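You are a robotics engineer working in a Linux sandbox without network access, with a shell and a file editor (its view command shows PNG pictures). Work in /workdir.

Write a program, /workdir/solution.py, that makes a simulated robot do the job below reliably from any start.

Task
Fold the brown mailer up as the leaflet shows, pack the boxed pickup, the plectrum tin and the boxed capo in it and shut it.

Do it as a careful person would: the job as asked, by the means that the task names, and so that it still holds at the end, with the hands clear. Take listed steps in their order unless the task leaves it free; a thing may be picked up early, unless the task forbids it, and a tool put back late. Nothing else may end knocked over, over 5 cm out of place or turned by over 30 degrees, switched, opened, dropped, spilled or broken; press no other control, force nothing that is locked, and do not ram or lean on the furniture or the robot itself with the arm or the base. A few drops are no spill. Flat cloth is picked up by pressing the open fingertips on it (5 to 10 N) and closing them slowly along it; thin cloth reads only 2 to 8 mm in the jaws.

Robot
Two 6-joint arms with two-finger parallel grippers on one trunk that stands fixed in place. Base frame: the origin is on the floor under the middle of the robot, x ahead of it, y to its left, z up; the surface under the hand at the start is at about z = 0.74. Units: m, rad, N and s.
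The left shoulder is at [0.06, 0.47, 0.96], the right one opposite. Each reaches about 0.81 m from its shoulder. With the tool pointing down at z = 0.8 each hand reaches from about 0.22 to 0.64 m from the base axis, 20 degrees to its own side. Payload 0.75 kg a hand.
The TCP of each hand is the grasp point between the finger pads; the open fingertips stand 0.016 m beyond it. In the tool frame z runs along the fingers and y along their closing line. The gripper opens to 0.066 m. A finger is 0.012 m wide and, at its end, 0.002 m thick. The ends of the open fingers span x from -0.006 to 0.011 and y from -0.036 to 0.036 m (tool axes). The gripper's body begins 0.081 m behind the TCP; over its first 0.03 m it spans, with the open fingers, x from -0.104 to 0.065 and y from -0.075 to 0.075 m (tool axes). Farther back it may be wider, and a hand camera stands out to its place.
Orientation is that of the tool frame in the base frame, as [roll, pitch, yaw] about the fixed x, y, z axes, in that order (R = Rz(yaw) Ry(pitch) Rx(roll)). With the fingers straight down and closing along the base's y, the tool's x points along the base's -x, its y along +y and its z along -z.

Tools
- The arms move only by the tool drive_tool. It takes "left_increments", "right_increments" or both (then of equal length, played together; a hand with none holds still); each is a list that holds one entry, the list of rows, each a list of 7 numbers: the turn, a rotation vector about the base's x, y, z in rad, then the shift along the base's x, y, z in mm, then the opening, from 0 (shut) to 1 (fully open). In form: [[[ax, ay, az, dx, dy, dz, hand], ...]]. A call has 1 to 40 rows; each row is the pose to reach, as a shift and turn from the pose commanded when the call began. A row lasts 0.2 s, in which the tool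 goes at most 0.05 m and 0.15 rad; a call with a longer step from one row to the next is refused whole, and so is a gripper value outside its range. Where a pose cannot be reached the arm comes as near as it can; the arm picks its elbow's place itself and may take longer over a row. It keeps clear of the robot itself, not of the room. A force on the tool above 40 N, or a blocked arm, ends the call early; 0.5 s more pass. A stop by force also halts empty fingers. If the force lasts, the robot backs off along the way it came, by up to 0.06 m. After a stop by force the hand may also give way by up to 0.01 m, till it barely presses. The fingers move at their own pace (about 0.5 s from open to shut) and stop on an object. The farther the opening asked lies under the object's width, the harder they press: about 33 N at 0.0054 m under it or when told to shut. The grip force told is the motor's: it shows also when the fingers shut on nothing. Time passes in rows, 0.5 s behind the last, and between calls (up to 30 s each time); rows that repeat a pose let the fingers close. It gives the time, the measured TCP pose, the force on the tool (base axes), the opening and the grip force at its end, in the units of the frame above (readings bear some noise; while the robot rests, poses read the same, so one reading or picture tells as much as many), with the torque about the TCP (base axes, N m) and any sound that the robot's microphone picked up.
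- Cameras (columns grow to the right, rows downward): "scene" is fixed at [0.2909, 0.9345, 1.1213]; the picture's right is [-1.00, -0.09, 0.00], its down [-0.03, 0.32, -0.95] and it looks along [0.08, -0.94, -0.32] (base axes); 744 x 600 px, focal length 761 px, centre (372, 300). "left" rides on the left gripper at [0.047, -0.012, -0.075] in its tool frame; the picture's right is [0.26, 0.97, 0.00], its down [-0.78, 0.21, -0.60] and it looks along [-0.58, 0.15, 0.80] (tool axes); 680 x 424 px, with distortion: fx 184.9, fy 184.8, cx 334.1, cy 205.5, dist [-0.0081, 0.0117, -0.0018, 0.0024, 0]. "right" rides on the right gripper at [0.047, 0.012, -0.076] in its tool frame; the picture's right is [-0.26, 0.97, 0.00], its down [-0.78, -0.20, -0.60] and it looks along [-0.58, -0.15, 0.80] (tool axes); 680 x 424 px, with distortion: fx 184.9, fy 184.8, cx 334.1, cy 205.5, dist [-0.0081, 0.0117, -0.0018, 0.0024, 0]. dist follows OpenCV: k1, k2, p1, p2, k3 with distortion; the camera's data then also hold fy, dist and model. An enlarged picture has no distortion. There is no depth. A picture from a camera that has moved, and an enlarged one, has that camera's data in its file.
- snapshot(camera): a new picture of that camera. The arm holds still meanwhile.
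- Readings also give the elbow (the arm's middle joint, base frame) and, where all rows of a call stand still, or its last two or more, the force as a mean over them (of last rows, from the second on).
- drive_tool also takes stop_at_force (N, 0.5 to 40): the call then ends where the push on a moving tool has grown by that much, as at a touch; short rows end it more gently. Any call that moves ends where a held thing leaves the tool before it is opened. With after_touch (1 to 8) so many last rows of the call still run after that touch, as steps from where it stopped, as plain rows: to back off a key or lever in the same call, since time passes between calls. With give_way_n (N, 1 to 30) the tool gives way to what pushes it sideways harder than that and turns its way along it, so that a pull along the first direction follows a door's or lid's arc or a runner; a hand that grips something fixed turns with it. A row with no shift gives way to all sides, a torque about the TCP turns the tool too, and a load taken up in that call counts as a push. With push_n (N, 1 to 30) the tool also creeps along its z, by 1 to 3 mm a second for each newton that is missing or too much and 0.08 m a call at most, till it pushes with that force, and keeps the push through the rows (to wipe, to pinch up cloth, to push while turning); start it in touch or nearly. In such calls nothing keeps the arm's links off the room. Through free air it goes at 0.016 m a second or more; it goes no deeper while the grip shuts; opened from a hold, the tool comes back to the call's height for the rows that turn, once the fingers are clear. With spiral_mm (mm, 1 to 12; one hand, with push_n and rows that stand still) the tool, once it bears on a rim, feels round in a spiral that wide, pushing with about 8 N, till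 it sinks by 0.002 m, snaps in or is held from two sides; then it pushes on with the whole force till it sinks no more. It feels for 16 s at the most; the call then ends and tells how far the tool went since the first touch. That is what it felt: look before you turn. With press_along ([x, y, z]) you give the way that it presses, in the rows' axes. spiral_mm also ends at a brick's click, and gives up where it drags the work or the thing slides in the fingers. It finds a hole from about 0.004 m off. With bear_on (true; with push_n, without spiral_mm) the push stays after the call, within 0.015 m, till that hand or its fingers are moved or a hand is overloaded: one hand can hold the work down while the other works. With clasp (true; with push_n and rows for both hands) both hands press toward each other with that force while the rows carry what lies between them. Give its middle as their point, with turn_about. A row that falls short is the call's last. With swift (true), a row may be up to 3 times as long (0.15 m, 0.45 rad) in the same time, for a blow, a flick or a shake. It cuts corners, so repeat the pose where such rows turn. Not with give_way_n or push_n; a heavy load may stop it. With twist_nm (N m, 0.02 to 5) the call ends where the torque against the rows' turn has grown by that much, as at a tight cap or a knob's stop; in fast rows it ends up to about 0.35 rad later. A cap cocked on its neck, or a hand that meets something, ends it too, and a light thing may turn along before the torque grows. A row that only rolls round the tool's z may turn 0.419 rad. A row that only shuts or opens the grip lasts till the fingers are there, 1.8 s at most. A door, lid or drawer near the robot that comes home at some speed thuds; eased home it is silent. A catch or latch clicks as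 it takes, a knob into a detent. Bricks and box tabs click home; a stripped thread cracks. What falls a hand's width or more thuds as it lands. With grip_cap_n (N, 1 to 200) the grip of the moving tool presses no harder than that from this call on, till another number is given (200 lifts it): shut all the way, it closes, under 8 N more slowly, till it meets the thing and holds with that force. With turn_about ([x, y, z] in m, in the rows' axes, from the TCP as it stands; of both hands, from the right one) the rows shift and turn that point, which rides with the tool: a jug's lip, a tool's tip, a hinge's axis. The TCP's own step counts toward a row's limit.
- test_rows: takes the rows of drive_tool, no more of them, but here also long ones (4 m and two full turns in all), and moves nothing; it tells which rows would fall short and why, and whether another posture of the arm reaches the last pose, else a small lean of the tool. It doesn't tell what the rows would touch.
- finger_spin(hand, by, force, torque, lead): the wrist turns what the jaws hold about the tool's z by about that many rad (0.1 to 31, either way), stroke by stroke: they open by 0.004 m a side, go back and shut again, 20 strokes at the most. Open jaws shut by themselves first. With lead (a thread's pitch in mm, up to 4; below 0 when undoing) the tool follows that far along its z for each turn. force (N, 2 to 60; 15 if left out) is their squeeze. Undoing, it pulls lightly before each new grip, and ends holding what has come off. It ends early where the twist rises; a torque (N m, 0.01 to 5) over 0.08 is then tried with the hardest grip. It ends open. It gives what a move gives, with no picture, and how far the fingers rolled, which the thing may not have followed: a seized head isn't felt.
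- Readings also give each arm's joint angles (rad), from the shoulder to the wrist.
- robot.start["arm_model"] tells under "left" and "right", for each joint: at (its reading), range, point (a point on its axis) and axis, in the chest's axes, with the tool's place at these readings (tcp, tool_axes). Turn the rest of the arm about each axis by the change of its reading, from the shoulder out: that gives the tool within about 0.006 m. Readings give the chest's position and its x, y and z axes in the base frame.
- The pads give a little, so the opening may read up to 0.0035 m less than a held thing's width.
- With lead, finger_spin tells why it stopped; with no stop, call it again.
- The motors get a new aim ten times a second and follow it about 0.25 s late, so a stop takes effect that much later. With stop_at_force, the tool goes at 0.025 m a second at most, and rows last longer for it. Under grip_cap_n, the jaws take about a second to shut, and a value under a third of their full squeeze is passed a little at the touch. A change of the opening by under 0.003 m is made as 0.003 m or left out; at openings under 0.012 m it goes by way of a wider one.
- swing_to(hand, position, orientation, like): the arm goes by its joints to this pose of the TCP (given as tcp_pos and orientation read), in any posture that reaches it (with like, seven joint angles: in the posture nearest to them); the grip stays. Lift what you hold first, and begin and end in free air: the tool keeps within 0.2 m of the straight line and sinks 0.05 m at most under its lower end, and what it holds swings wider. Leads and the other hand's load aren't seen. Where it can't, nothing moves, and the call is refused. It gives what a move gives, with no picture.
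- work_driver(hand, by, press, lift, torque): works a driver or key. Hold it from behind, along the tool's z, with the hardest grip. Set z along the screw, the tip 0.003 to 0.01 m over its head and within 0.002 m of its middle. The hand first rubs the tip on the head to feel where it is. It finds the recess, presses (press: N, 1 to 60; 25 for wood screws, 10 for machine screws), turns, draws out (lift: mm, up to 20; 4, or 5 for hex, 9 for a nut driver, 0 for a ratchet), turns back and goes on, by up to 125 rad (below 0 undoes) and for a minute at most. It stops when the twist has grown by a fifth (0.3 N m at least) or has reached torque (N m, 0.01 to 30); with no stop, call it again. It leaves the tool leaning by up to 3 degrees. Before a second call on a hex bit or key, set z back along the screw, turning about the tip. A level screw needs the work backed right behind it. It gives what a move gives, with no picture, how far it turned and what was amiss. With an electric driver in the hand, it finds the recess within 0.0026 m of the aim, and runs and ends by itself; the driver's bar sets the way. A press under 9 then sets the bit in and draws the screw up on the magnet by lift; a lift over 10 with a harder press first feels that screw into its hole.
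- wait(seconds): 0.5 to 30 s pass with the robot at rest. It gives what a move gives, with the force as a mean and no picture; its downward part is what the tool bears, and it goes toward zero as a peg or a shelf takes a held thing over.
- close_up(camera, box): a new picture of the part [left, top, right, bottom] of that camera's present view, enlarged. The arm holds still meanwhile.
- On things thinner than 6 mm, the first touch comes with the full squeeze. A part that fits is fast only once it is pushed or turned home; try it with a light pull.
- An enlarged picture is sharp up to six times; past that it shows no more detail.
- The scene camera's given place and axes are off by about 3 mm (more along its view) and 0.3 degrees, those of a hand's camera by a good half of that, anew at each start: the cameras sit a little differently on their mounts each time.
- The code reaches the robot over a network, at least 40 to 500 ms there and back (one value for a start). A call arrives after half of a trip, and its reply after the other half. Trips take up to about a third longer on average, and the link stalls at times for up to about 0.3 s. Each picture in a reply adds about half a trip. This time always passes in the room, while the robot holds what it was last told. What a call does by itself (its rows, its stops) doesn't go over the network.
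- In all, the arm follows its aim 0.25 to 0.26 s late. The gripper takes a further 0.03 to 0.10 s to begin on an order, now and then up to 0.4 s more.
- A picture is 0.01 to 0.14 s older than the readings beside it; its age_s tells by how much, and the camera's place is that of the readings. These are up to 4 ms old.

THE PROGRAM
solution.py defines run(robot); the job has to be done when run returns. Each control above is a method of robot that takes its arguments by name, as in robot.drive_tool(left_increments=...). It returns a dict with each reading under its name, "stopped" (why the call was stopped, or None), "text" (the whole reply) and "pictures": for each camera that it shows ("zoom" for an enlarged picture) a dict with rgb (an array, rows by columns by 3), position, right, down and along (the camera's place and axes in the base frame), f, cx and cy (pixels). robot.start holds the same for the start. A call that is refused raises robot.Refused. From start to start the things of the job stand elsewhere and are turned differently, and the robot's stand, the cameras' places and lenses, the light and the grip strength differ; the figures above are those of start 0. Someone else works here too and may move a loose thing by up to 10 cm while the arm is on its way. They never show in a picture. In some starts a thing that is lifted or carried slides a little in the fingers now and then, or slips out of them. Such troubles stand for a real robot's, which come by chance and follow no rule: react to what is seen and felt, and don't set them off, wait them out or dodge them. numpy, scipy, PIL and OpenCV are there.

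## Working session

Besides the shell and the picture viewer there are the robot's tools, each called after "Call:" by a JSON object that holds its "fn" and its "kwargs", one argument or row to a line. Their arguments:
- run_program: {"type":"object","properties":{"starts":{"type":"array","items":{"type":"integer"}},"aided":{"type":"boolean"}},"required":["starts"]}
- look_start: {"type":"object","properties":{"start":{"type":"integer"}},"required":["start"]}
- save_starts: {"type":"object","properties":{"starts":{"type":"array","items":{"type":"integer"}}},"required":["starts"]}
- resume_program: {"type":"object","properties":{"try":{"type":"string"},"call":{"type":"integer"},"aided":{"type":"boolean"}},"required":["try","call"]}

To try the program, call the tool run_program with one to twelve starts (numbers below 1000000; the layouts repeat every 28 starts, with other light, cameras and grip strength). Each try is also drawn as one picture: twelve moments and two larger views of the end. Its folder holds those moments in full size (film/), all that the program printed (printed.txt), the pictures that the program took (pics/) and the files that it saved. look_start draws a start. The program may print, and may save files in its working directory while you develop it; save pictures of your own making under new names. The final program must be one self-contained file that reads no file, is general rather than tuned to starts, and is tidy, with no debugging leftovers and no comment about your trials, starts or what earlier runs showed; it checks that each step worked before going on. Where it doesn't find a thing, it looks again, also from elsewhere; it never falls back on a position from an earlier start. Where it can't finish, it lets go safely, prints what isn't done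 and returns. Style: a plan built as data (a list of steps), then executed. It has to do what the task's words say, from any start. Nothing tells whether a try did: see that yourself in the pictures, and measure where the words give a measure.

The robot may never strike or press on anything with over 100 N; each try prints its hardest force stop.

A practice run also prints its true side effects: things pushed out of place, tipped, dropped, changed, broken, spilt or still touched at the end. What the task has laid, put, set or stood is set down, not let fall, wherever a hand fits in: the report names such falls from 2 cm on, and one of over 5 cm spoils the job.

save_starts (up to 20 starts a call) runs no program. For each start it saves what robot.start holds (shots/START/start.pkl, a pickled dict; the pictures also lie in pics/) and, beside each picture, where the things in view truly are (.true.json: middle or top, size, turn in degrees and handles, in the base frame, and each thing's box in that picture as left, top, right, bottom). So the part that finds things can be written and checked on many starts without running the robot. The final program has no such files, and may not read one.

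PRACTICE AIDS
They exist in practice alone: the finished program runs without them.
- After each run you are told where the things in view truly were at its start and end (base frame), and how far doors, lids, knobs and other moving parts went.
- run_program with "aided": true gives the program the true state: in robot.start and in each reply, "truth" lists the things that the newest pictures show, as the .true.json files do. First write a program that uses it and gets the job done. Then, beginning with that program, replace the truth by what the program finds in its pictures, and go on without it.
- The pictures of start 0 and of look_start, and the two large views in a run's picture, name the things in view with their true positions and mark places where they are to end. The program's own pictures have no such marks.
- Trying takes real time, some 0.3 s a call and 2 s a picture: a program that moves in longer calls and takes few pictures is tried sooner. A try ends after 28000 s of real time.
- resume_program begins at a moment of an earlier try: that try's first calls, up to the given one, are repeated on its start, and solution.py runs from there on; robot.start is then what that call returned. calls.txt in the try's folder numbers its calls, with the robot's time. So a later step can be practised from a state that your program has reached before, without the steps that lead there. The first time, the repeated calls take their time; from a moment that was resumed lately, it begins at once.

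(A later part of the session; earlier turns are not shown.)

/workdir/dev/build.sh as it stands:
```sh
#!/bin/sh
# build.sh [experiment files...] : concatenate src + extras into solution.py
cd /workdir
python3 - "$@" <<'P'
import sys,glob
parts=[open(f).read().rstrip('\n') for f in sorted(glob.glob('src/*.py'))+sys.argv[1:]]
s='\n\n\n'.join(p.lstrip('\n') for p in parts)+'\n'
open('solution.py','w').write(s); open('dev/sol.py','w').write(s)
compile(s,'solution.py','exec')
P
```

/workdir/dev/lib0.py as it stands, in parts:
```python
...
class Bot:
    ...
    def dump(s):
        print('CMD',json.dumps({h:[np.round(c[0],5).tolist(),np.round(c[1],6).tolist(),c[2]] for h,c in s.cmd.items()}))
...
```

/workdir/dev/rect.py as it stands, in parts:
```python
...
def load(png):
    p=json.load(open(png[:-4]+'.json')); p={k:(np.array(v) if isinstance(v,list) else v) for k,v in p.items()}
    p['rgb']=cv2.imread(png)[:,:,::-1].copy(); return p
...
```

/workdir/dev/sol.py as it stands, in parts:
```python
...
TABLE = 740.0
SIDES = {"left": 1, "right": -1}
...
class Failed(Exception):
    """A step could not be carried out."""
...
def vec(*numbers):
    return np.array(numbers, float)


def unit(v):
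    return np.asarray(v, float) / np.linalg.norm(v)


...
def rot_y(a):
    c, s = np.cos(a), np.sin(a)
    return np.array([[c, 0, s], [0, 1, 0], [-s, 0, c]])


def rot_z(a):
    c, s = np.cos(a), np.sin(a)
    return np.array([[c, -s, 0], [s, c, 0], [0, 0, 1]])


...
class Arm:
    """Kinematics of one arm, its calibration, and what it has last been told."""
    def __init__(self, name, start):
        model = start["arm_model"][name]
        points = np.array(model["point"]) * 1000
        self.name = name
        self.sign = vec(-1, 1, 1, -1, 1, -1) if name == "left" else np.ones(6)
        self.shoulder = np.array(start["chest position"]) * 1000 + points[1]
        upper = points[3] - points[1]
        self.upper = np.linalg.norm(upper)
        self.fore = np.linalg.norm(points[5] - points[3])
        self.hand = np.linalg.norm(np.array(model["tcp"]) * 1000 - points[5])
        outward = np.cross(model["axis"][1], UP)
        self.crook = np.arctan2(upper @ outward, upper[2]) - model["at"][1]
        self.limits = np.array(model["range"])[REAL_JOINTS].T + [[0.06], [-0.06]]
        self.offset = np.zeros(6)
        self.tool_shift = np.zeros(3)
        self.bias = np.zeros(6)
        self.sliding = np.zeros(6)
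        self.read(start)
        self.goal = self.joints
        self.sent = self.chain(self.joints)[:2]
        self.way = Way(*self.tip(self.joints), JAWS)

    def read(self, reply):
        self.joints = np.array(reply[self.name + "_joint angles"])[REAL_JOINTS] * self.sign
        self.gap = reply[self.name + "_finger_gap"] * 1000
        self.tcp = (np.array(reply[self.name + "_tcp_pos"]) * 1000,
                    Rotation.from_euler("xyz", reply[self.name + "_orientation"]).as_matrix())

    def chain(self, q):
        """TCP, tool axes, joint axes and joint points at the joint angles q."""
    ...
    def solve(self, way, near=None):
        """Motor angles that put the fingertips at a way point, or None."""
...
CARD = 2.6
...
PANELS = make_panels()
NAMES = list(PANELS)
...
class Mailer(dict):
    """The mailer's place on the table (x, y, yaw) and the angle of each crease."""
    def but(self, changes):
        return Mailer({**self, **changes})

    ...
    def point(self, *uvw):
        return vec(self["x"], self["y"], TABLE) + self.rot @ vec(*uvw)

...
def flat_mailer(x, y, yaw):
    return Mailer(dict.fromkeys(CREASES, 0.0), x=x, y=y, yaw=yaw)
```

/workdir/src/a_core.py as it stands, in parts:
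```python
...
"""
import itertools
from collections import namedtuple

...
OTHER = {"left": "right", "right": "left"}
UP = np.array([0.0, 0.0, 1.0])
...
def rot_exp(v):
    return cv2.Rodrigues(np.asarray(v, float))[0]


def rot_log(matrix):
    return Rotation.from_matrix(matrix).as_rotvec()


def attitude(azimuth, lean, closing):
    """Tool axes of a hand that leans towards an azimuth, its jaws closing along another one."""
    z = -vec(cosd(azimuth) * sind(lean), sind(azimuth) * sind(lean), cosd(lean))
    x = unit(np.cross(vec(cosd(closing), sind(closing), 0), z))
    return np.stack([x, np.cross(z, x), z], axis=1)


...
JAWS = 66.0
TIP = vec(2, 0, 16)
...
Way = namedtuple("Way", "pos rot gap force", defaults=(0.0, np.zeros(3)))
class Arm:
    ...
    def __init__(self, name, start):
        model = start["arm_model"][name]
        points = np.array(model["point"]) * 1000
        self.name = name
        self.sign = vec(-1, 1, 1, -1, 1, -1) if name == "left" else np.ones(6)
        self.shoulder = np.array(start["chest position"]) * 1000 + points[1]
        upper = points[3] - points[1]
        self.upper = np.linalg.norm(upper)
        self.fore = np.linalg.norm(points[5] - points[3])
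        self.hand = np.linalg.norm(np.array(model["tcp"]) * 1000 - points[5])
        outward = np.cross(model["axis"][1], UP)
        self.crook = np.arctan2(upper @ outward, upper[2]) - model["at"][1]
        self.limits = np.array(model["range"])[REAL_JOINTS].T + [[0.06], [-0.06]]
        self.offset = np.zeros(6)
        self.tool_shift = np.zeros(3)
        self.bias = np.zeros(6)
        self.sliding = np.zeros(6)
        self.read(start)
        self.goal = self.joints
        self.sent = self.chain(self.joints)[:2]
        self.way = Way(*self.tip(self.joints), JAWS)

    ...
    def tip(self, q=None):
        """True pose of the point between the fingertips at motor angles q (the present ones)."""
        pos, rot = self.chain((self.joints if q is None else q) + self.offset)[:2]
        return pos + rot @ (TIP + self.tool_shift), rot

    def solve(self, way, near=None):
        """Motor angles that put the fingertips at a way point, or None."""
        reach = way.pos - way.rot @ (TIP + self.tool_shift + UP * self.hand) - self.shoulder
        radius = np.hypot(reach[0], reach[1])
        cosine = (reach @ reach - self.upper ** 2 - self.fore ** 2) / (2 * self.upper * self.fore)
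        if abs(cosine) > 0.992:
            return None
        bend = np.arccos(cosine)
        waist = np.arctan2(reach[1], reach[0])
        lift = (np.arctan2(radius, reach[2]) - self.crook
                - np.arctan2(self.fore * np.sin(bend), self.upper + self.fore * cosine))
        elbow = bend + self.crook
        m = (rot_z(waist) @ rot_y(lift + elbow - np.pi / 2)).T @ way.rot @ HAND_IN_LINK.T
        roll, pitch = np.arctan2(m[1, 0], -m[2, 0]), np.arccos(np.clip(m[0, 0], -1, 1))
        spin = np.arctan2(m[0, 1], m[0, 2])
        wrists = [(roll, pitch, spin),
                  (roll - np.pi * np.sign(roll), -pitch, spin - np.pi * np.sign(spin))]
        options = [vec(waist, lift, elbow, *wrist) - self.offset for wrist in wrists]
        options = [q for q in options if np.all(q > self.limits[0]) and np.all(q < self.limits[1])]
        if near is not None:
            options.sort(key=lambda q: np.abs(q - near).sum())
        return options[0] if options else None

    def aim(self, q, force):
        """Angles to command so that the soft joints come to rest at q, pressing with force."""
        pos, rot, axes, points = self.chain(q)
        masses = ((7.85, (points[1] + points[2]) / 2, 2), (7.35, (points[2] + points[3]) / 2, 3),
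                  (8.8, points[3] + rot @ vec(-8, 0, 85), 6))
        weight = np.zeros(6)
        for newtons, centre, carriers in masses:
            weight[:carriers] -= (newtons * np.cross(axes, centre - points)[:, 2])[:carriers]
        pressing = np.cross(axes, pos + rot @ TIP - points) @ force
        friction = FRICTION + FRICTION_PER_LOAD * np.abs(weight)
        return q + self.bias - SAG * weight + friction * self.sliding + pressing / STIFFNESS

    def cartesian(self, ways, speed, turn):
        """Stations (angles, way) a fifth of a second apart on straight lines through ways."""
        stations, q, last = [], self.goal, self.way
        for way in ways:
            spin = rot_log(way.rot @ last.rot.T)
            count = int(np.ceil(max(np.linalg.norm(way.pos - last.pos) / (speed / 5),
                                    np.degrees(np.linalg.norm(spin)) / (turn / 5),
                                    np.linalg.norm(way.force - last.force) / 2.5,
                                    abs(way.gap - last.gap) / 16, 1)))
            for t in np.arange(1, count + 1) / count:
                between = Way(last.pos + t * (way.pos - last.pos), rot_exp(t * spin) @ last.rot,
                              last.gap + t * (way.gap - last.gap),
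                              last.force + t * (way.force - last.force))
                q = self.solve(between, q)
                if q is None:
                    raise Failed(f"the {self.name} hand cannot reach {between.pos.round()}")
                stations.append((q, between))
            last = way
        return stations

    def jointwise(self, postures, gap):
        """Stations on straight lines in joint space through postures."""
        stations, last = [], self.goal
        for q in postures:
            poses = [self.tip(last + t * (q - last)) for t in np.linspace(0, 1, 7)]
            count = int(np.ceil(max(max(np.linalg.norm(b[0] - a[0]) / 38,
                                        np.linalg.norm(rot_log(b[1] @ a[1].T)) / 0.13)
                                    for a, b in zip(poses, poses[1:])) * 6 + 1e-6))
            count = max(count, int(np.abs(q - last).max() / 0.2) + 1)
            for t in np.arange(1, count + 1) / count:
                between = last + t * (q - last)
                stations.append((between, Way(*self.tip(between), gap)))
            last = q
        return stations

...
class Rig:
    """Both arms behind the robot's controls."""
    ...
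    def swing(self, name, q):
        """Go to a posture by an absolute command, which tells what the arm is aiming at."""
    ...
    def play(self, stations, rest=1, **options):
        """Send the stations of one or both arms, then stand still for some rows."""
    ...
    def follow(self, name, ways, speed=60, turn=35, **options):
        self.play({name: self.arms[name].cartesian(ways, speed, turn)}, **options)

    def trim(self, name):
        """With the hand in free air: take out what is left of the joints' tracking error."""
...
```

```bash
cd /workdir && cat > src/c_vision.py <<'E'
# ------------------------------------------------------------------ seeing the mailer

# What the open fingers hide in the left hand's picture; the right one's is its mirror image.
FINGER_OUTLINES = (
    [(-20, 105), (80, 130), (281, 131), (277, 170), (172, 350), (136, 371), (95, 430), (-20, 430)],
    [(396, 163), (546, 232), (700, 252), (700, 430), (458, 430), (419, 366), (381, 190)])


def chart_blank():
    """A map of the flat blank in millimetres, and samples along all its edges and creases."""
    chart, samples = np.full((480, 520), -1, np.int16), []
    for index, panel in enumerate(PANELS.values()):
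        cv2.fillPoly(chart, [np.int32((panel.outline + CHART_ORIGIN)[:, ::-1].round())], index)
        for a, b in zip(panel.outline, np.roll(panel.outline, -1, axis=0)):
            count, along = int(np.linalg.norm(b - a) / 4), unit(b - a)
            samples += [(index, *(a + (b - a) * (k + 0.5) / count), 0, along[1], -along[0], 0)
                        for k in range(count)]
    samples = np.array(samples)
    return chart, samples[:, 0].astype(int), samples[:, 1:4], samples[:, 4:]


CHART_ORIGIN = vec(150, 260)
CHART, EDGE_PANELS, EDGE_POINTS, EDGE_OUTWARD = chart_blank()


def dots(a, b):
    return np.sum(a * b, axis=-1)


def units(v):
    return v / (np.linalg.norm(v, axis=-1, keepdims=True) + 1e-9)


def carry(frames, panels, points):
    return np.einsum("nij,nj->ni", frames[0][panels], points) + frames[1][panels]


def cast(frames, eye, rays):
    """For each ray, the first panel that it meets (or -1), and after how many of its lengths."""
    origins = np.einsum("pji,pj->pi", frames[0], eye - frames[1])[:, None]
    rays = rays @ frames[0]
    reach = -origins[..., 2] / np.where(np.abs(rays[..., 2]) < 1e-9, 1e-9, rays[..., 2])
    cells = origins[..., :2] + reach[..., None] * rays[..., :2] + CHART_ORIGIN + 0.5
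    cells = np.clip(cells, 0, np.array(CHART.shape) - 1).astype(int)
    hit = (CHART[cells[..., 0], cells[..., 1]] == np.arange(len(NAMES))[:, None]) & (reach > 0)
    reach = np.where(hit, reach, np.inf)
    return np.where(hit.any(axis=0), reach.argmin(axis=0), -1), reach.min(axis=0)


class View:
    """A picture from a hand's camera."""

    def __init__(self, picture, arm):
        self.arm, self.joints = arm, arm.joints
        pos, rot = arm.chain(arm.joints)[:2]
        axes = np.stack([picture[key] for key in ("right", "down", "along")], axis=1)
        self.mount = ((np.array(picture["position"]) * 1000 - pos) @ rot, rot.T @ axes)
        self.focus = vec(picture["f"], picture["fy"])
        self.centre = vec(picture["cx"], picture["cy"]) - 0.5
        self.lens = picture["dist"]
        self.rgb = cv2.GaussianBlur(picture["rgb"].astype(np.float32), (0, 0), 0.8)
        self.light = self.rgb.sum(axis=2) + 10
        self.tint = (self.rgb[..., 0] - self.rgb[..., 2]) / self.light
        free = np.pad(np.ones((self.light.shape[0] - 4, self.light.shape[1] - 4), np.float32), 2)
        for outline in map(np.array, FINGER_OUTLINES):
            if arm.name == "right":
                outline[:, 0] = 668 - outline[:, 0]
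            cv2.fillPoly(free, [np.int32(outline)], 0)
        self.usable = free * (self.light > 85)

    def pose(self):
        pos, rot = self.arm.chain(self.joints + self.arm.offset)[:2]
        return pos + rot @ (self.mount[0] + self.arm.camera_shift), rot @ self.mount[1]

    def project(self, points):
        eye, axes = self.pose()
        local = (points - eye) @ axes
        flat = np.clip(local[..., :2] / np.maximum(local[..., 2:], 1e-3), -3, 3)
        x, y, r2 = flat[..., 0], flat[..., 1], dots(flat, flat)
        k1, k2, p1, p2, k3 = self.lens
        gain = 1 + r2 * (k1 + r2 * (k2 + r2 * k3)) + 2 * (p1 * y + p2 * x)
        return (flat * gain[..., None] + r2[..., None] * vec(p2, p1)) * self.focus + self.centre

    def sample(self, image, pixels):
        """Values of one of this view's images at an array (rows, columns, 2) of pixels."""
        return cv2.remap(image, pixels.astype(np.float32), None, cv2.INTER_LINEAR)

    def edges(self, mailer):
        """Edges of the mailer that this view should show, and which of them are its outline."""
        frames, eye = mailer.frames(), self.pose()[0]
        sight = carry(frames, EDGE_PANELS, EDGE_POINTS) - eye
        seen = self.sample(self.usable, self.project(eye + sight)[None])[0] > 0.99
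        panels, points, sight = EDGE_PANELS[seen], EDGE_POINTS[seen], sight[seen]
        normal = frames[0][panels, :, 2]
        outward = np.einsum("nij,nj->ni", frames[0][panels], EDGE_OUTWARD[seen])
        along = np.cross(normal, outward)
        across = units(np.cross(along, sight))
        across *= np.sign(dots(across, outward))[:, None]
        facing = -np.sign(dots(sight, normal))
        points[:, 2] = facing * CARD / 2 * (facing * dots(normal, across) > 0)
        distance = np.linalg.norm(sight, axis=1)
        (own, reach), (near, _), (far, far_reach) = (
            cast(frames, eye, sight + across * (distance * pixels / self.focus[0])[:, None])
            for pixels in (-1.5, 2.5, 6))
        shown = (own == panels) | ((own < 0) & (np.abs(dots(units(sight), normal)) < 0.3))
        outline = (near < 0) & (far < 0)
        contrast = (far >= 0) & (near >= 0) & (
            (np.abs(dots(frames[0][far, :, 2], normal)) < 0.85) | ((far_reach - 1) * distance > 25))
        keep = shown & (outline | contrast)
        pixels = self.project(eye + sight[keep])
        tangent = units(self.project(eye + (sight + along)[keep]) - pixels)
        normals = tangent[:, ::-1] * vec(1, -1)
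        normals *= np.sign(dots(self.project(eye + (sight + across)[keep]) - pixels, normals))[:, None]
        return panels[keep], points[keep], normals, outline[keep]

    def matches(self, mailer, radius):
        """For each such edge, the strongest one in the picture within radius pixels of it."""
        panels, points, normals, outline = self.edges(mailer)
        if not len(panels):
            return Matches(panels, points, normals, normals, np.zeros(0), np.zeros(0), outline)
        pixels = self.project(carry(mailer.frames(), panels, points))
        steps = np.arange(-radius - 1.5, radius + 1.6, 0.5)
        lines = pixels[:, None] + normals[:, None] * steps[:, None]
        tint, light, usable = (self.sample(image, lines)
                               for image in (self.tint, self.light, self.usable))
        strength = np.where(outline[:, None], (tint[:, :-6] - tint[:, 6:]) / 0.05,
                            np.abs(np.log((light[:, :-6] + 1) / (light[:, 6:] + 1))) / 0.1)
        strength *= (usable[:, :-6] > 0.99) & (usable[:, 6:] > 0.99) & (tint[:, :-6] > 0.12)
        best = (np.sqrt(np.maximum(strength, 0)) * (1 - 0.3 * (steps[3:-3] / radius) ** 2)).argmax(1)
        miss = steps[3:-3][best]
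        found = (strength[np.arange(len(best)), best] > 1) & (np.abs(miss) < radius)
        return Matches(panels, points, normals, pixels + normals * miss[:, None], miss,
                       found * np.where(outline, 1.0, 0.6), outline)


Matches = namedtuple("Matches", "panels points normals targets miss weights outline")


def fit(views, mailer, spreads, radii=(14, 10, 7, 5, 3, 3), arms=()):
    """Move the named values of the mailer, and the arms' calibration, till its edges fit."""
    def apply(x):
        for arm, part in zip(arms, x[len(spreads):].reshape(-1, 9)):
            arm.offset, arm.camera_shift = part[:6], part[6:]
        return mailer.but(dict(zip(spreads, x)))

    def misses(x):
        frames = apply(x).frames()
        return np.concatenate([dots(view.project(carry(frames, m.panels, m.points)) - m.targets,
                                    m.normals) for view, m in zip(views, matches)])

    expected = np.concatenate([[mailer[key] for key in spreads], np.zeros(9 * len(arms))])
    scale = np.concatenate([list(spreads.values())] + [[0.04] * 6 + [4] * 3] * len(arms))
    x = np.concatenate([expected[:len(spreads)]] + [[*a.offset, *a.camera_shift] for a in arms])
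    for radius in radii:
        matches = [view.matches(apply(x), radius) for view in views]
        trust = np.concatenate([m.weights for m in matches])
        miss = misses(x)
        slopes = np.stack([(misses(x + step) - miss) * 1e3 for step in np.diag(scale) / 1e3], axis=1)
        width, step = max(radius / 5, 0.7), np.zeros(len(x))
        for _ in range(8):
            weights = trust / (width ** 2 + (miss + slopes @ step) ** 2) / 8
            step = -np.linalg.solve(slopes.T * weights @ slopes + np.eye(len(x)),
                                    slopes.T @ (weights * miss) + (x - expected) / scale)
        x = x + step * scale
    return apply(x)


def agreement(views, mailer, names=NAMES, within=2.0):
    """How many outline samples of some panels lie on an edge, and how many are in view."""
    good = total = 0
    for view in views:
        m = view.matches(mailer, 4)
        chosen = m.outline & np.isin(m.panels, [NAMES.index(name) for name in names])
        good += np.sum(chosen & (m.weights > 0) & (np.abs(m.miss) <= within))
        total += np.sum(chosen)
    return good, total


TABLE_GRID = np.stack(np.meshgrid(np.arange(-100, 900, 4.0), np.arange(-400, 760, 4.0), [TABLE],
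                                  indexing="ij"), axis=-1)[:, :, 0]


def find_blank(views):
    """The place of the flat blank on the table, roughly, and the share of it that was seen."""
    on_table = (TABLE_GRID[..., 0] > 185) & (TABLE_GRID[..., 0] < 700)
    evidence = np.zeros(on_table.shape, np.float32)
    for view in views:
        pixels = view.project(TABLE_GRID)
        tint = view.sample(view.tint, pixels)
        usable = on_table & (view.sample(view.usable, pixels) > 0.99)
        plain = tint[usable & (tint > 0) & (tint < 0.32)]
        if len(plain) > 200:
            split = cv2.threshold(np.uint8(plain * 750), 0, 1, cv2.THRESH_OTSU)[0] / 750
            evidence += usable * np.clip((tint - np.clip(split, 0.1, 0.21)) / 0.04, -1, 1)
    evidence, best = np.clip(evidence, -1, 1), (0.0, None)
    cells = np.stack(np.mgrid[-85:86, -85:86], axis=-1) * 4.0
    for yaw in range(-180, 180, 4):
        local = cells @ rot_z(np.radians(yaw))[:2, :2] + CHART_ORIGIN
        shape = cv2.remap(np.float32(CHART >= 0), np.float32(local[..., ::-1]), None,
                          cv2.INTER_NEAREST)
        pattern = 2 * shape - cv2.dilate(shape, np.ones((15, 15), np.uint8))
        scores = cv2.filter2D(evidence, -1, pattern, borderType=cv2.BORDER_CONSTANT) / shape.sum()
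        cell = np.unravel_index(scores.argmax(), scores.shape)
        if scores[cell] > best[0]:
            best = (scores[cell], flat_mailer(*TABLE_GRID[cell][:2], float(yaw)))
    return best
E
cat > src/d_room.py <<'E'
# ------------------------------------------------------------------ keeping clear

Block = namedtuple("Block", "rot centre half")
FURNITURE = [Block(np.eye(3), vec(400, 0, TABLE - 100), vec(900, 1200, 100)),
             Block(np.eye(3), vec(-20, 0, 633), vec(200, 1200, 200)),
             Block(rot_y(0.35), vec(780, 120, 830), vec(90, 420, 190))]

# Balls (x, y, z, radius; tool axes) that enclose the gripper's body and one finger when shut.
BODY_BALLS = np.array([(x, y, -96, 25) for x in (-14, 14) for y in (-55, -20, 20, 55)]
                      + [(50, 0, -86, 23), (-62, 0, -106, 26), (-102, 0, -127, 33),
                         (0, 0, -135, 38), (0, 0, -190, 42)], float)
FINGER_BALLS = np.array([(2, 1, 11, 5), (2, 3, 0, 7), (2, 6, -15, 10), (2, 10, -35, 14),
                         (2, 14, -60, 19)], float)
PANEL_LOW = np.array([(*panel.outline.min(axis=0), -CARD / 2) for panel in PANELS.values()])
PANEL_HIGH = np.array([(*panel.outline.max(axis=0), CARD / 2) for panel in PANELS.values()])


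def balls(arm, q, gap):
    """Centres and radii of balls around the fingers (the first ten), the hand and the arm."""
    pos, rot, _, points = arm.chain(q + arm.offset)
    finger = FINGER_BALLS + vec(0, gap / 2, 0, 0)
    hand = np.concatenate([finger, finger * vec(1, -1, 1, 1), BODY_BALLS])
    t = np.linspace(0, 1, 6)[:, None]
    links = [points[3] + t * (points[2] - points[3]), points[2] + t * (points[1] - points[2])]
    return (np.concatenate([pos + hand[:, :3] @ rot.T] + links),
            np.concatenate([hand[:, 3], np.full(12, 42.0)]))


def panel_blocks(mailer, without=()):
    rots, shifts = mailer.frames()
    return [Block(rot, shift + rot @ (low + high) / 2, (high - low) / 2)
            for name, rot, shift, low, high in zip(NAMES, rots, shifts, PANEL_LOW, PANEL_HIGH)
            if name not in without]


class Room:
    """What one arm has to keep clear of: blocks, and the other arm where it stands."""

    def __init__(self, arm, other, blocks):
        self.arm = arm
        self.rots, self.centres, self.halves = map(np.array, zip(*blocks))
        self.other = balls(other, other.goal, other.way.gap)

    def gaps(self, q, gap):
        """For each of the arm's balls, its distance from the blocks and from the other arm."""
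        centres, radii = balls(self.arm, q, gap)
        local = np.abs((centres[None] - self.centres[:, None]) @ self.rots) - self.halves[:, None]
        blocks = np.linalg.norm(np.maximum(local, 0), axis=2).min(axis=0)
        other = np.linalg.norm(centres[:, None] - self.other[0], axis=2) - self.other[1]
        return np.minimum(blocks, other.min(axis=1) - 10) - radii

    def clearance(self, q, gap):
        return self.gaps(q, gap).min()

    def passable(self, a, b, gap, margin):
        """Whether the straight way from one posture to another keeps a margin all along."""
        length, t = np.abs(b - a) @ vec(650, 650, 520, 240, 240, 110) + 1, 0.0
        ends = [min(self.clearance(q, gap) - 2, margin) for q in (a, b)]
        while t < 1:
            needed = min(margin, ends[0] + t * length / 8, ends[1] + (1 - t) * length / 8)
            spare = self.clearance(a + t * (b - a), gap) - needed
            if spare < 0:
                return False
            t += max(spare, 12) / length
        return True

    def route(self, start, goal, gap, margin=22):
        """Postures that lead from one posture to another."""
        if self.passable(start, goal, gap, margin):
            return [goal]
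        random, trees = np.random.default_rng(0), ([[start]], [[goal]])
        for attempt in range(1500):
            grown, facing = trees[attempt % 2], trees[1 - attempt % 2]
            branch = grown[random.integers(len(grown)) if random.random() < 0.5 else 0]
            pull = random.random() * 0.7
            q = (branch[-1] * (1 - pull) + facing[0][0] * pull
                 + random.normal(vec(0, -0.5, -0.2, 0, 0, 0), 1) * random.uniform(0.08, 0.4))
            q = np.clip(q, *self.arm.limits)
            if (abs(q[4]) < 0.2 or self.clearance(q, gap) < margin + 5
                    or not self.passable(branch[-1], q, gap, margin)):
                continue
            grown.append(branch + [q])
            for other in sorted(facing, key=lambda path: np.abs(path[-1] - q).sum())[:2]:
                if self.passable(q, other[-1], gap, margin):
                    path = grown[-1] + other[::-1]
                    return (path[::-1] if attempt % 2 else path)[1:]
        raise Failed(f"no free way for the {self.arm.name} arm")
E
python3 - <<'E'
import re
s=open('/workdir/src/a_core.py').read()
s=s.replace("        self.tool_shift = np.zeros(3)\n","        self.tool_shift = np.zeros(3)\n        self.camera_shift = np.zeros(3)\n")
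s=s.replace('''        self.tcp = (np.array(reply[self.name + "_tcp_pos"]) * 1000,
                    Rotation.from_euler("xyz", reply[self.name + "_orientation"]).as_matrix())
''','')
open('/workdir/src/a_core.py','w').write(s)
E
dev/build.sh; cat > dev/t3.py <<'E'
import sys,pickle,json,time; sys.path.insert(0,'dev')
from sol import *
np.set_printoptions(precision=1,suppress=True,linewidth=200)
for s in range(0,28,2):
    st=pickle.load(open(f'shots/{s}/start.pkl','rb'))
    m=[t for c in ('scene','left','right') for t in json.load(open(f'shots/{s}/pics/000_{c}.true.json'))['things'] if t['name']=='brown mailer'][0]
    arms={n:Arm(n,st) for n in SIDES}; t=time.time()
    v=[View(st['pictures'][n],arms[n]) for n in SIDES]
    sc,M=find_blank(v[:1])
    print(s,np.array([m['centre'][0]*1000,m['centre'][1]*1000,m['yaw']+90]),round(sc,2),np.array([M[k] for k in('x','y','yaw')]),round(time.time()-t,2))
log=pickle.load(open('runs/008_start11/log.pkl','rb'))
st=pickle.load(open(f'shots/11/start.pkl','rb')); arms={n:Arm(n,st) for n in SIDES}
views=[View(st['pictures']['left'],arms['left'])]; sc,M=find_blank(views); print(M['x'],M['y'],M['yaw'])
P=dict(x=30,y=30,yaw=8); t=time.time()
M=fit(views,M,P,(20,14,10,7,5),list(arms.values()))
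for e in log[:7]+log[22:29]:
    a=arms[e['h']]; a.read(e['last']); views.append(View(e['r']['pictures'][e['h']],a))
    b=agreement(views[-1:],M)
    M=fit(views,M,P,(24,16,10,6,4,3),list(arms.values()))
    print(e['h'],b,agreement(views[-1:],M),np.array([M[k] for k in('x','y','yaw')]),a.offset*1000,a.camera_shift,round(time.time()-t,1))
for e in log[7:22]+log[29:]:
    a=arms[e['h']]; a.read(e['last']); v=View(e['r']['pictures'][e['h']],a); N=fit([v],M,P)
    print(e['h'][0],*agreement([v],M),np.array([N[k]-M[k] for k in('x','y','yaw')]),end=' | ')
E
python3 dev/t3.py
```

```text
0 [319. 145.  -7.] 1.11 [308. 136.  -8.] 0.48
2 [307. 152.  11.] 0.97 [288. 124.  12.] 0.46
4 [324. 123. -34.] 0.85 [292. 136. -36.] 0.45
6 [335. 203.  37.] 1.0 [352. 200.  36.] 0.44
8 [341. 294.  10.] 0.77 [332. 300.   8.] 0.44
10 [348. 236.   4.] 1.14 [360. 232.   8.] 0.41
12 [349.  96.  13.] 1.13 [348.  84.  16.] 0.4
14 [338. 289.   5.] 0.98 [352. 292.   4.] 0.41
16 [336. 137.  38.] 0.95 [332. 136.  40.] 0.41
18 [312. 187.  37.] 0.99 [328. 168.  36.] 0.4
20 [383. 263.  23.] 0.98 [372. 264.  24.] 0.43
22 [368. 244.   8.] 1.15 [368. 248.   4.] 0.42
24 [288. 138. -15.] 0.96 [276. 144. -12.] 0.43
26 [310.  74.   9.] 1.0 [300.  84.   8.] 0.4
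360.0 252.0 8.0
left (np.int64(112), np.int64(249)) (np.int64(219), np.int64(227)) [331.9 227.7  12.7] [  1.9  -0.5  13.6 -67.1 -11.1 -17.9] [-4.9  2.3  1.2] 0.2
left (np.int64(143), np.int64(154)) (np.int64(143), np.int64(153)) [332.1 226.4  12.3] [  1.2  -1.3   7.8 -69.8  -4.5 -10.4] [-5.4  2.2  2.6] 0.3
left (np.int64(184), np.int64(230)) (np.int64(222), np.int64(230)) [330.1 226.2  12.5] [  0.7 -12.   16.5 -70.9  -4.8 -16.2] [-5.9  1.5  4.6] 0.5
left (np.int64(131), np.int64(169)) (np.int64(136), np.int64(167)) [329.3 226.7  12.3] [  1.2 -15.6  21.  -72.   -5.9 -11.5] [-5.9  2.   5.1] 0.7
left (np.int64(168), np.int64(187)) (np.int64(170), np.int64(186)) [331.1 225.7  12.3] [ -0.2  -7.7   9.5 -69.7  -1.2 -13.3] [-5.9  1.7  4.5] 1.0
left (np.int64(288), np.int64(325)) (np.int64(303), np.int64(325)) [331.4 225.5  12.1] [ -0.6  -8.4   9.  -69.8  -1.1 -10.2] [-5.9  1.7  5.1] 1.3
left (np.int64(195), np.int64(209)) (np.int64(196), np.int64(208)) [331.3 225.6  11.8] [ -0.6  -9.3   7.3 -70.1   1.4  -6.1] [-5.7  1.6  5.9] 1.7
right (np.int64(53), np.int64(201)) (np.int64(198), np.int64(227)) [336.6 231.6  13.1] [ -6.2  -0.8  -1.6  27.5  15.  -25.8] [ 1.2  0.1 -0.5] 2.1
right (np.int64(65), np.int64(139)) (np.int64(130), np.int64(132)) [337.5 232.7  13.3] [ -9.7   0.9  -1.   31.   18.4 -34.2] [-1.7 -0.4  0.7] 2.5
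right (np.int64(278), np.int64(284)) (np.int64(282), np.int64(284)) [338.1 233.5  13.4] [ -8.6   4.1 -11.1  26.8  22.6 -30.5] [-1.3 -1.   1. ] 3.0
right (np.int64(146), np.int64(153)) (np.int64(146), np.int64(152)) [337.9 233.4  13.3] [ -8.    3.3  -9.3  26.5  22.1 -29.1] [-1.4 -1.2  1.1] 3.5
right (np.int64(145), np.int64(153)) (np.int64(146), np.int64(152)) [337.9 233.4  13.3] [ -8.2   4.3 -10.3  27.4  22.3 -29.3] [-1.5 -1.2  0.9] 4.0
right (np.int64(117), np.int64(121)) (np.int64(117), np.int64(121)) [337.8 233.4  13.3] [ -8.1   4.   -9.9  27.2  22.3 -29.1] [-1.4 -1.2  0.9] 4.6
right (np.int64(132), np.int64(144)) (np.int64(133), np.int64(144)) [337.9 233.5  13.3] [ -8.1   4.4 -10.4  27.3  22.2 -29.2] [-1.5 -1.2  1. ] 5.2
l 170 172 [ 0.2 -1.   0. ] | l 146 148 [ 0.7 -0.9  0.2] | l 128 154 [-0.7  1.4  0.1] | l 149 154 [ 0.1 -1.4 -0. ] | l 162 173 [-0.7  0.2 -0. ] | l 87 100 [ 0.9 -2.3 -0.1] | l 185 214 [ 0.8 -0.1  0.1] | l 141 168 [ 0.4 -0.   0. ] | l 146 154 [ 1.1 -1.9  0.2] | l 231 233 [-0.2 -0.8  0.1] | l 111 141 [-0.2  1.7  0.1] | l 161 180 [-1.1  0.7  0.1] | l 100 149 [-2.4 -3.3 -0. ] | l 97 104 [-0.2 -1.7  0.1] | l 110 128 [ 0.7 -0.5 -0.2] | r 270 308 [ 0.1 -0.3 -0.1] | r 214 229 [0.  0.1 0.1] | r 170 174 [ 0.9  0.9 -0. ] | r 155 167 [-0.4 -0.5  0. ] | r 189 194 [-0.2 -0.4  0.2] | r 148 155 [-0.2 -0.5  0.1] | r 176 186 [-0.1  0.9 -0.1] | r 188 192 [-0.1  1.  -0.1] | r 109 131 [ 0.3  0.3 -0.2] | r 177 196 [-0.5 -0.4  0.1] | r 175 182 [-0.2 -0.4  0.3] | r 245 272 [ 0.7  0.7 -0.2] | r 132 156 [ 0.2 -0.3 -0.2] | r 115 118 [-0.4  0.9  0.1] | r 242 244 [-0.1 -0.   0. ] | 
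```

```bash
cd /workdir && python3 - <<'E'
s=open('src/a_core.py').read()
a=s.index("        wrists = [(roll, pitch, spin),"); b=s.index("    def aim(self")
s=s[:a]+'''        q = vec(waist, lift, elbow, roll, pitch, spin) - self.offset
        return q if np.all(q > self.limits[0]) and np.all(q < self.limits[1]) else None

'''+s[b:]
s=s.replace("def solve(self, way, near=None):","def solve(self, way):")
s=s.replace("        self.offset = np.zeros(6)\n","        self.limits[0, 4] = 0.17\n        self.offset = np.zeros(6)\n")
a=s.index("    def cartesian(self"); b=s.index("    def jointwise(self")
s=s[:a]+'''    def cartesian(self, ways, speed, turn, start=None):
        """Stations (angles, way) a fifth of a second apart on straight lines through ways."""
        stations, (q, last) = [], start or (self.goal, self.way)
        for way in ways:
            spin = rot_log(way.rot @ last.rot.T)
            count = int(np.ceil(max(np.linalg.norm(way.pos - last.pos) / (speed / 5),
                                    np.degrees(np.linalg.norm(spin)) / (turn / 5),
                                    np.linalg.norm(way.force - last.force) / 2.5,
                                    abs(way.gap - last.gap) / (speed / 3), 1)))
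            for t in np.arange(1, count + 1) / count:
                between = Way(last.pos + t * (way.pos - last.pos), rot_exp(t * spin) @ last.rot,
                              last.gap + t * (way.gap - last.gap),
                              last.force + t * (way.force - last.force))
                before, q = q, self.solve(between)
                if q is None or np.abs(q - before).max() > 1.5:
                    raise Failed(f"the {self.name} hand cannot reach {between.pos.round()}")
                stations.append((q, between))
            last = way
        return stations

'''+s[b:]
open('src/a_core.py','w').write(s)
s=open('src/c_vision.py').read()
s=s.replace('''        self.usable = free * (self.light > 85)
''','''        self.free, self.usable = free, free * (self.light > 85)

    def imagined(self, q):
        """The same camera with the arm in another posture."""
        view = copy.copy(self)
        view.joints, view.usable = q, self.free
        return view
''')
s=s.replace('''        panels, points, sight = EDGE_PANELS[seen]''','''        seen[0] |= not seen.any()
        panels, points, sight = EDGE_PANELS[seen]''')
open('src/c_vision.py','w').write(s)
s=open('src/a_core.py').read().replace("import itertools\n","import copy\nimport itertools\n"); open('src/a_core.py','w').write(s)
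E
cat > src/f_job.py <<'E'
# ------------------------------------------------------------------ moving and looking

PARKED = vec(0, -0.3, 1.3, 0, 1.9, 0)
PLACE = {"x": 30.0, "y": 30.0, "yaw": 10.0}


class Job:
    """The robot, and what it knows of the things on the table."""

    def __init__(self, robot):
        self.robot, self.rig = robot, Rig(robot)
        self.arms = self.rig.arms
        self.cameras = {name: View(robot.start["pictures"][name], arm)
                        for name, arm in self.arms.items()}
        self.random = np.random.default_rng(1)
        self.mailer = None
        self.things = {}

    def room(self, name, without=()):
        blocks = FURNITURE + [block for key, block in self.things.items() if key not in without]
        if self.mailer:
            blocks += panel_blocks(self.mailer, without)
        return Room(self.arms[name], self.arms[OTHER[name]], blocks)

    def travel(self, name, q, gap=JAWS, rest=2):
        arm = self.arms[name]
        route = self.room(name).route(arm.goal, q, max(gap, arm.way.gap))
        arm.bias = np.zeros(6)
        self.rig.play({name: arm.jointwise(route, gap)}, rest)

    def park(self, name):
        if np.abs(self.arms[name].goal - PARKED).max() > 0.01:
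            self.travel(name, PARKED, rest=0)

    def snap(self, name):
        return View(self.robot.snapshot(camera=name)["pictures"][name], self.arms[name])

    def view_from(self, name, q):
        self.travel(name, q, rest=3)
        return self.snap(name)

    def viewpoints(self, name, target, distances, scatter, count):
        """Free postures in which a hand's camera faces a target."""
        arm, room, found = self.arms[name], self.room(name), []
        for _ in range(count * 25):
            azimuth, closing = self.random.uniform(0, 360, 2)
            rot = attitude(azimuth, self.random.uniform(0, 50), closing)
            eye = (target + self.random.normal(0, scatter, 3) * vec(1, 1, 0)
                   - rot[:, 2] * self.random.uniform(*distances))
            q = arm.solve(Way(eye + rot @ (TIP - self.cameras[name].mount[0]), rot))
            if (q is not None and q[4] > 0.4 and abs(q[3]) < 1.7 and abs(q[5]) < 2.8
                    and q[2] > 0.5 and room.clearance(q, JAWS) > 40):
                found.append(q)
                if len(found) == count:
                    break
        return found

    def overview(self, name, x, y):
        side = SIDES[name]
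        return self.view_from(name, self.arms[name].solve(
            Way(vec(x, y, 990), attitude(90 * side, 20, 90))))


def park_both(job):
    for name in SIDES:
        job.rig.swing(name, PARKED)


def survey(job):
    """Find the flat blank, and learn from views of it where both hands truly are."""
    views = [job.overview("left", 300, 200)]
    score, job.mailer = find_blank(views)
    if score < 0.45:
        raise Failed("the mailer is not in view")
    arms = list(job.arms.values())
    job.mailer = fit(views, job.mailer, PLACE, (24, 18, 14, 10, 7, 5), arms)
    for name, side in SIDES.items():
        options = [q for q in job.viewpoints(name, job.mailer.point(40, 40 * side - 20, 0),
                                             (180, 280), 50, 90)
                   if job.cameras[name].imagined(q).edges(job.mailer)[3].sum() > 170]
        taken = [max(options, key=lambda q: job.arms[name].tip(q)[0][2])]
        while len(taken) < 8:
            taken.append(max(options, key=lambda q: min(
                np.linalg.norm((q - other) * vec(2, 2, 2, 1.3, 1.3, 0.6)) for other in taken)))
        while taken:
            q = taken.pop(0)
            views.append(job.view_from(name, q))
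            job.mailer = fit(views, job.mailer, PLACE, (24, 16, 10, 6, 4, 3), arms)
            taken.sort(key=lambda other: np.abs(other - q).max())
        job.park(name)
    for arm in arms:
        arm.tool_shift = arm.camera_shift
        arm.way = Way(*arm.tip(arm.goal), JAWS)
    good, total = agreement(views, job.mailer)
    if good < 0.75 * total:
        raise Failed("the views of the blank do not agree")
E
cat > dev/hook.py <<'E'
import pickle, os, time, traceback
np.set_printoptions(precision=1, suppress=True, linewidth=200)
SHORT = {"front wall": "front", "back wall": "back", "lid": "lid", "tuck flap": "tuck"}
for _s in SIDES:
    SHORT.update({_s + " inner wall": _s + " inner", _s + " wall top": _s + " top", _s + " outer wall": _s + " outer",
                  _s + " front ear": _s + " front ear", _s + " back ear": _s + " back ear", _s + " lid wing": _s + " wing"})
def abbr(k): return ''.join(w[0] for w in k.split()).upper() if ' ' in k else k
def mstr(m): return ' '.join('%s=%.0f' % (abbr(k), v) for k, v in m.items() if abs(v) >= 1.5)
class Proxy:
    def __init__(s, robot, n=0):
        s.r = robot; s.n = n; s.start = robot.start; s.Refused = robot.Refused; s.true = {}; s.items = {}; s.fresh = set(); s.t = 0; s.note(robot.start)
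    def note(s, r):
        s.t = r.get('time_s', s.t)
        for t in r.get('truth') or []:
            n = t['name']
            if n == 'brown mailer':
                s.true.update(x=t['centre'][0] * 1000, y=t['centre'][1] * 1000, yaw=(t['yaw'] + 270) % 360 - 180, z=t['centre'][2] * 1000 - 741, tilt=t['tilt']); s.fresh |= {'x', 'y', 'yaw', 'z', 'tilt'}
            elif 'now' in t:
                k = SHORT.get(n[13:], n); s.true[k] = t['now']; s.fresh.add(k)
            else: s.items[n] = t
    def __getattr__(s, k):
        f = getattr(s.r, k)
        def g(**kw):
            s.n += 1; r = f(**kw); s.fresh = set(); s.note(r)
            if r.get('stopped'): print('  STOP', s.n, r['stopped'])
            for w in ('click', 'thud', 'crack', 'sound', 'heard'):
                if w in r['text']:
                    print('  SOUND', s.n, [l for l in r['text'].split('\n') if w in l], {a: b for a, b in r.items() if 'sound' in a or 'hear' in a}); break
            return r
        return g
def cp(job, label):
    d = dict(arms={n: {k: (tuple(v) if k == 'way' else v) for k, v in a.__dict__.items()} for n, a in job.arms.items()},
             mailer=job.mailer and dict(job.mailer), things={k: tuple(v) for k, v in job.things.items()}, true=job.robot.true, items=job.robot.items, pics=job.pics0,
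             extra={k: v for k, v in job.__dict__.items() if k not in ('robot', 'rig', 'arms', 'cameras', 'mailer', 'things', 'pics0')})
    pickle.dump(d, open('cp_%d.pkl' % job.robot.n, 'wb')); print('== CP', job.robot.n, label, 't=%.0f' % job.robot.t)
def begin(robot):
    if not RESUME:
        job = Job(Proxy(robot)); job.pics0 = {k: v for k, v in robot.start.items() if k != 'truth'}; return job
    d = pickle.load(open('/workdir/runs/%s/cp_%d.pkl' % RESUME, 'rb'))
    p = Proxy(robot, RESUME[1]); p.start = d['pics']; p.true = d['true']; p.items = d['items']; job = Job(p); job.pics0 = d['pics']
    for n, a in job.arms.items(): a.__dict__.update(d['arms'][n]); a.way = Way(*a.way)
    job.mailer = d['mailer'] and Mailer(d['mailer']); job.things = {k: Block(*v) for k, v in d['things'].items()}; job.__dict__.update(d['extra'])
    return job
def zoom(job, tag='', uvw=(0, 0, 50), size=420, adopt=False):
    p = job.pics0['pictures']['scene']; d = job.mailer.point(*uvw) / 1000 - p['position']; z = d @ p['along']
    x = p['f'] * (d @ p['right']) / z + p['cx']; y = p['f'] * (d @ p['down']) / z + p['cy']; h = min(size / 2000 * p['f'] / z, 299)
    x = np.clip(x, h * 1.24, 744 - h * 1.24); y = np.clip(y, h, 600 - h)
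    job.robot.close_up(camera='scene', box=[int(x - h * 1.24), int(y - h), int(x + h * 1.24), int(y + h)])
    print(' ', job.robot.n, tag, 'T:', mstr({k: v for k, v in job.robot.true.items() if k in job.robot.fresh}))
    if adopt: adopt_truth(job)
def adopt_truth(job):
    job.mailer = job.mailer.but({k: v for k, v in job.robot.true.items() if k in job.mailer and k not in PLACE})
def tips(job, name):
    a = job.arms[name]; p, r = a.tip(); M = job.mailer
    print('   ', name, 'tip', M.local(p), 'aim', M.local(a.way.pos), 'gap %.1f' % a.gap, 'F', np.array(job.rig.reply[name + '_contact_force']) @ M.rot)
def run(robot):
    job = begin(robot)
    try: experiment(job)
    except Exception: print(traceback.format_exc()[-900:])
    if HIDE: print(' ' * 1800)
HIDE = False
E
cat > dev/x.py <<'E'
RESUME = None
def experiment(job):
    park_both(job); t=time.time(); survey(job)
    print(mstr(job.mailer), 'T', mstr(job.robot.true), time.time()-t)
    for a in job.arms.values(): print(a.offset*1000, a.camera_shift)
    cp(job,'surveyed')
    M=job.mailer
    for name,pts in (('left',[(0,60),(-30,-40),(150,60),(0,200)]),('right',[(0,-60),(100,-60),(0,-200)])):
        arm=job.arms[name]
        for k,(u,v) in enumerate(pts):
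            R=attitude(90*SIDES[name], 20+10*(k%2), 90*(k%2))
            w=Way(M.point(u,v,25),R,0.)
            if arm.solve(w) is None: print('unreach'); continue
            job.travel(name,arm.solve(w),0.); tips(job,name); job.rig.trim(name); tips(job,name)
            job.rig.follow(name,[Way(M.point(u,v,CARD),R,0.),Way(M.point(u,v,CARD),R,0.,-8*UP)],speed=40,rest=2); tips(job,name)
            job.rig.follow(name,[Way(M.point(u,v,CARD),R,0.),w],speed=40)
        job.park(name)
    zoom(job)
    print(job.rig.reply['text'])
E
dev/build.sh dev/hook.py dev/x.py
```

```text
(no output)
```

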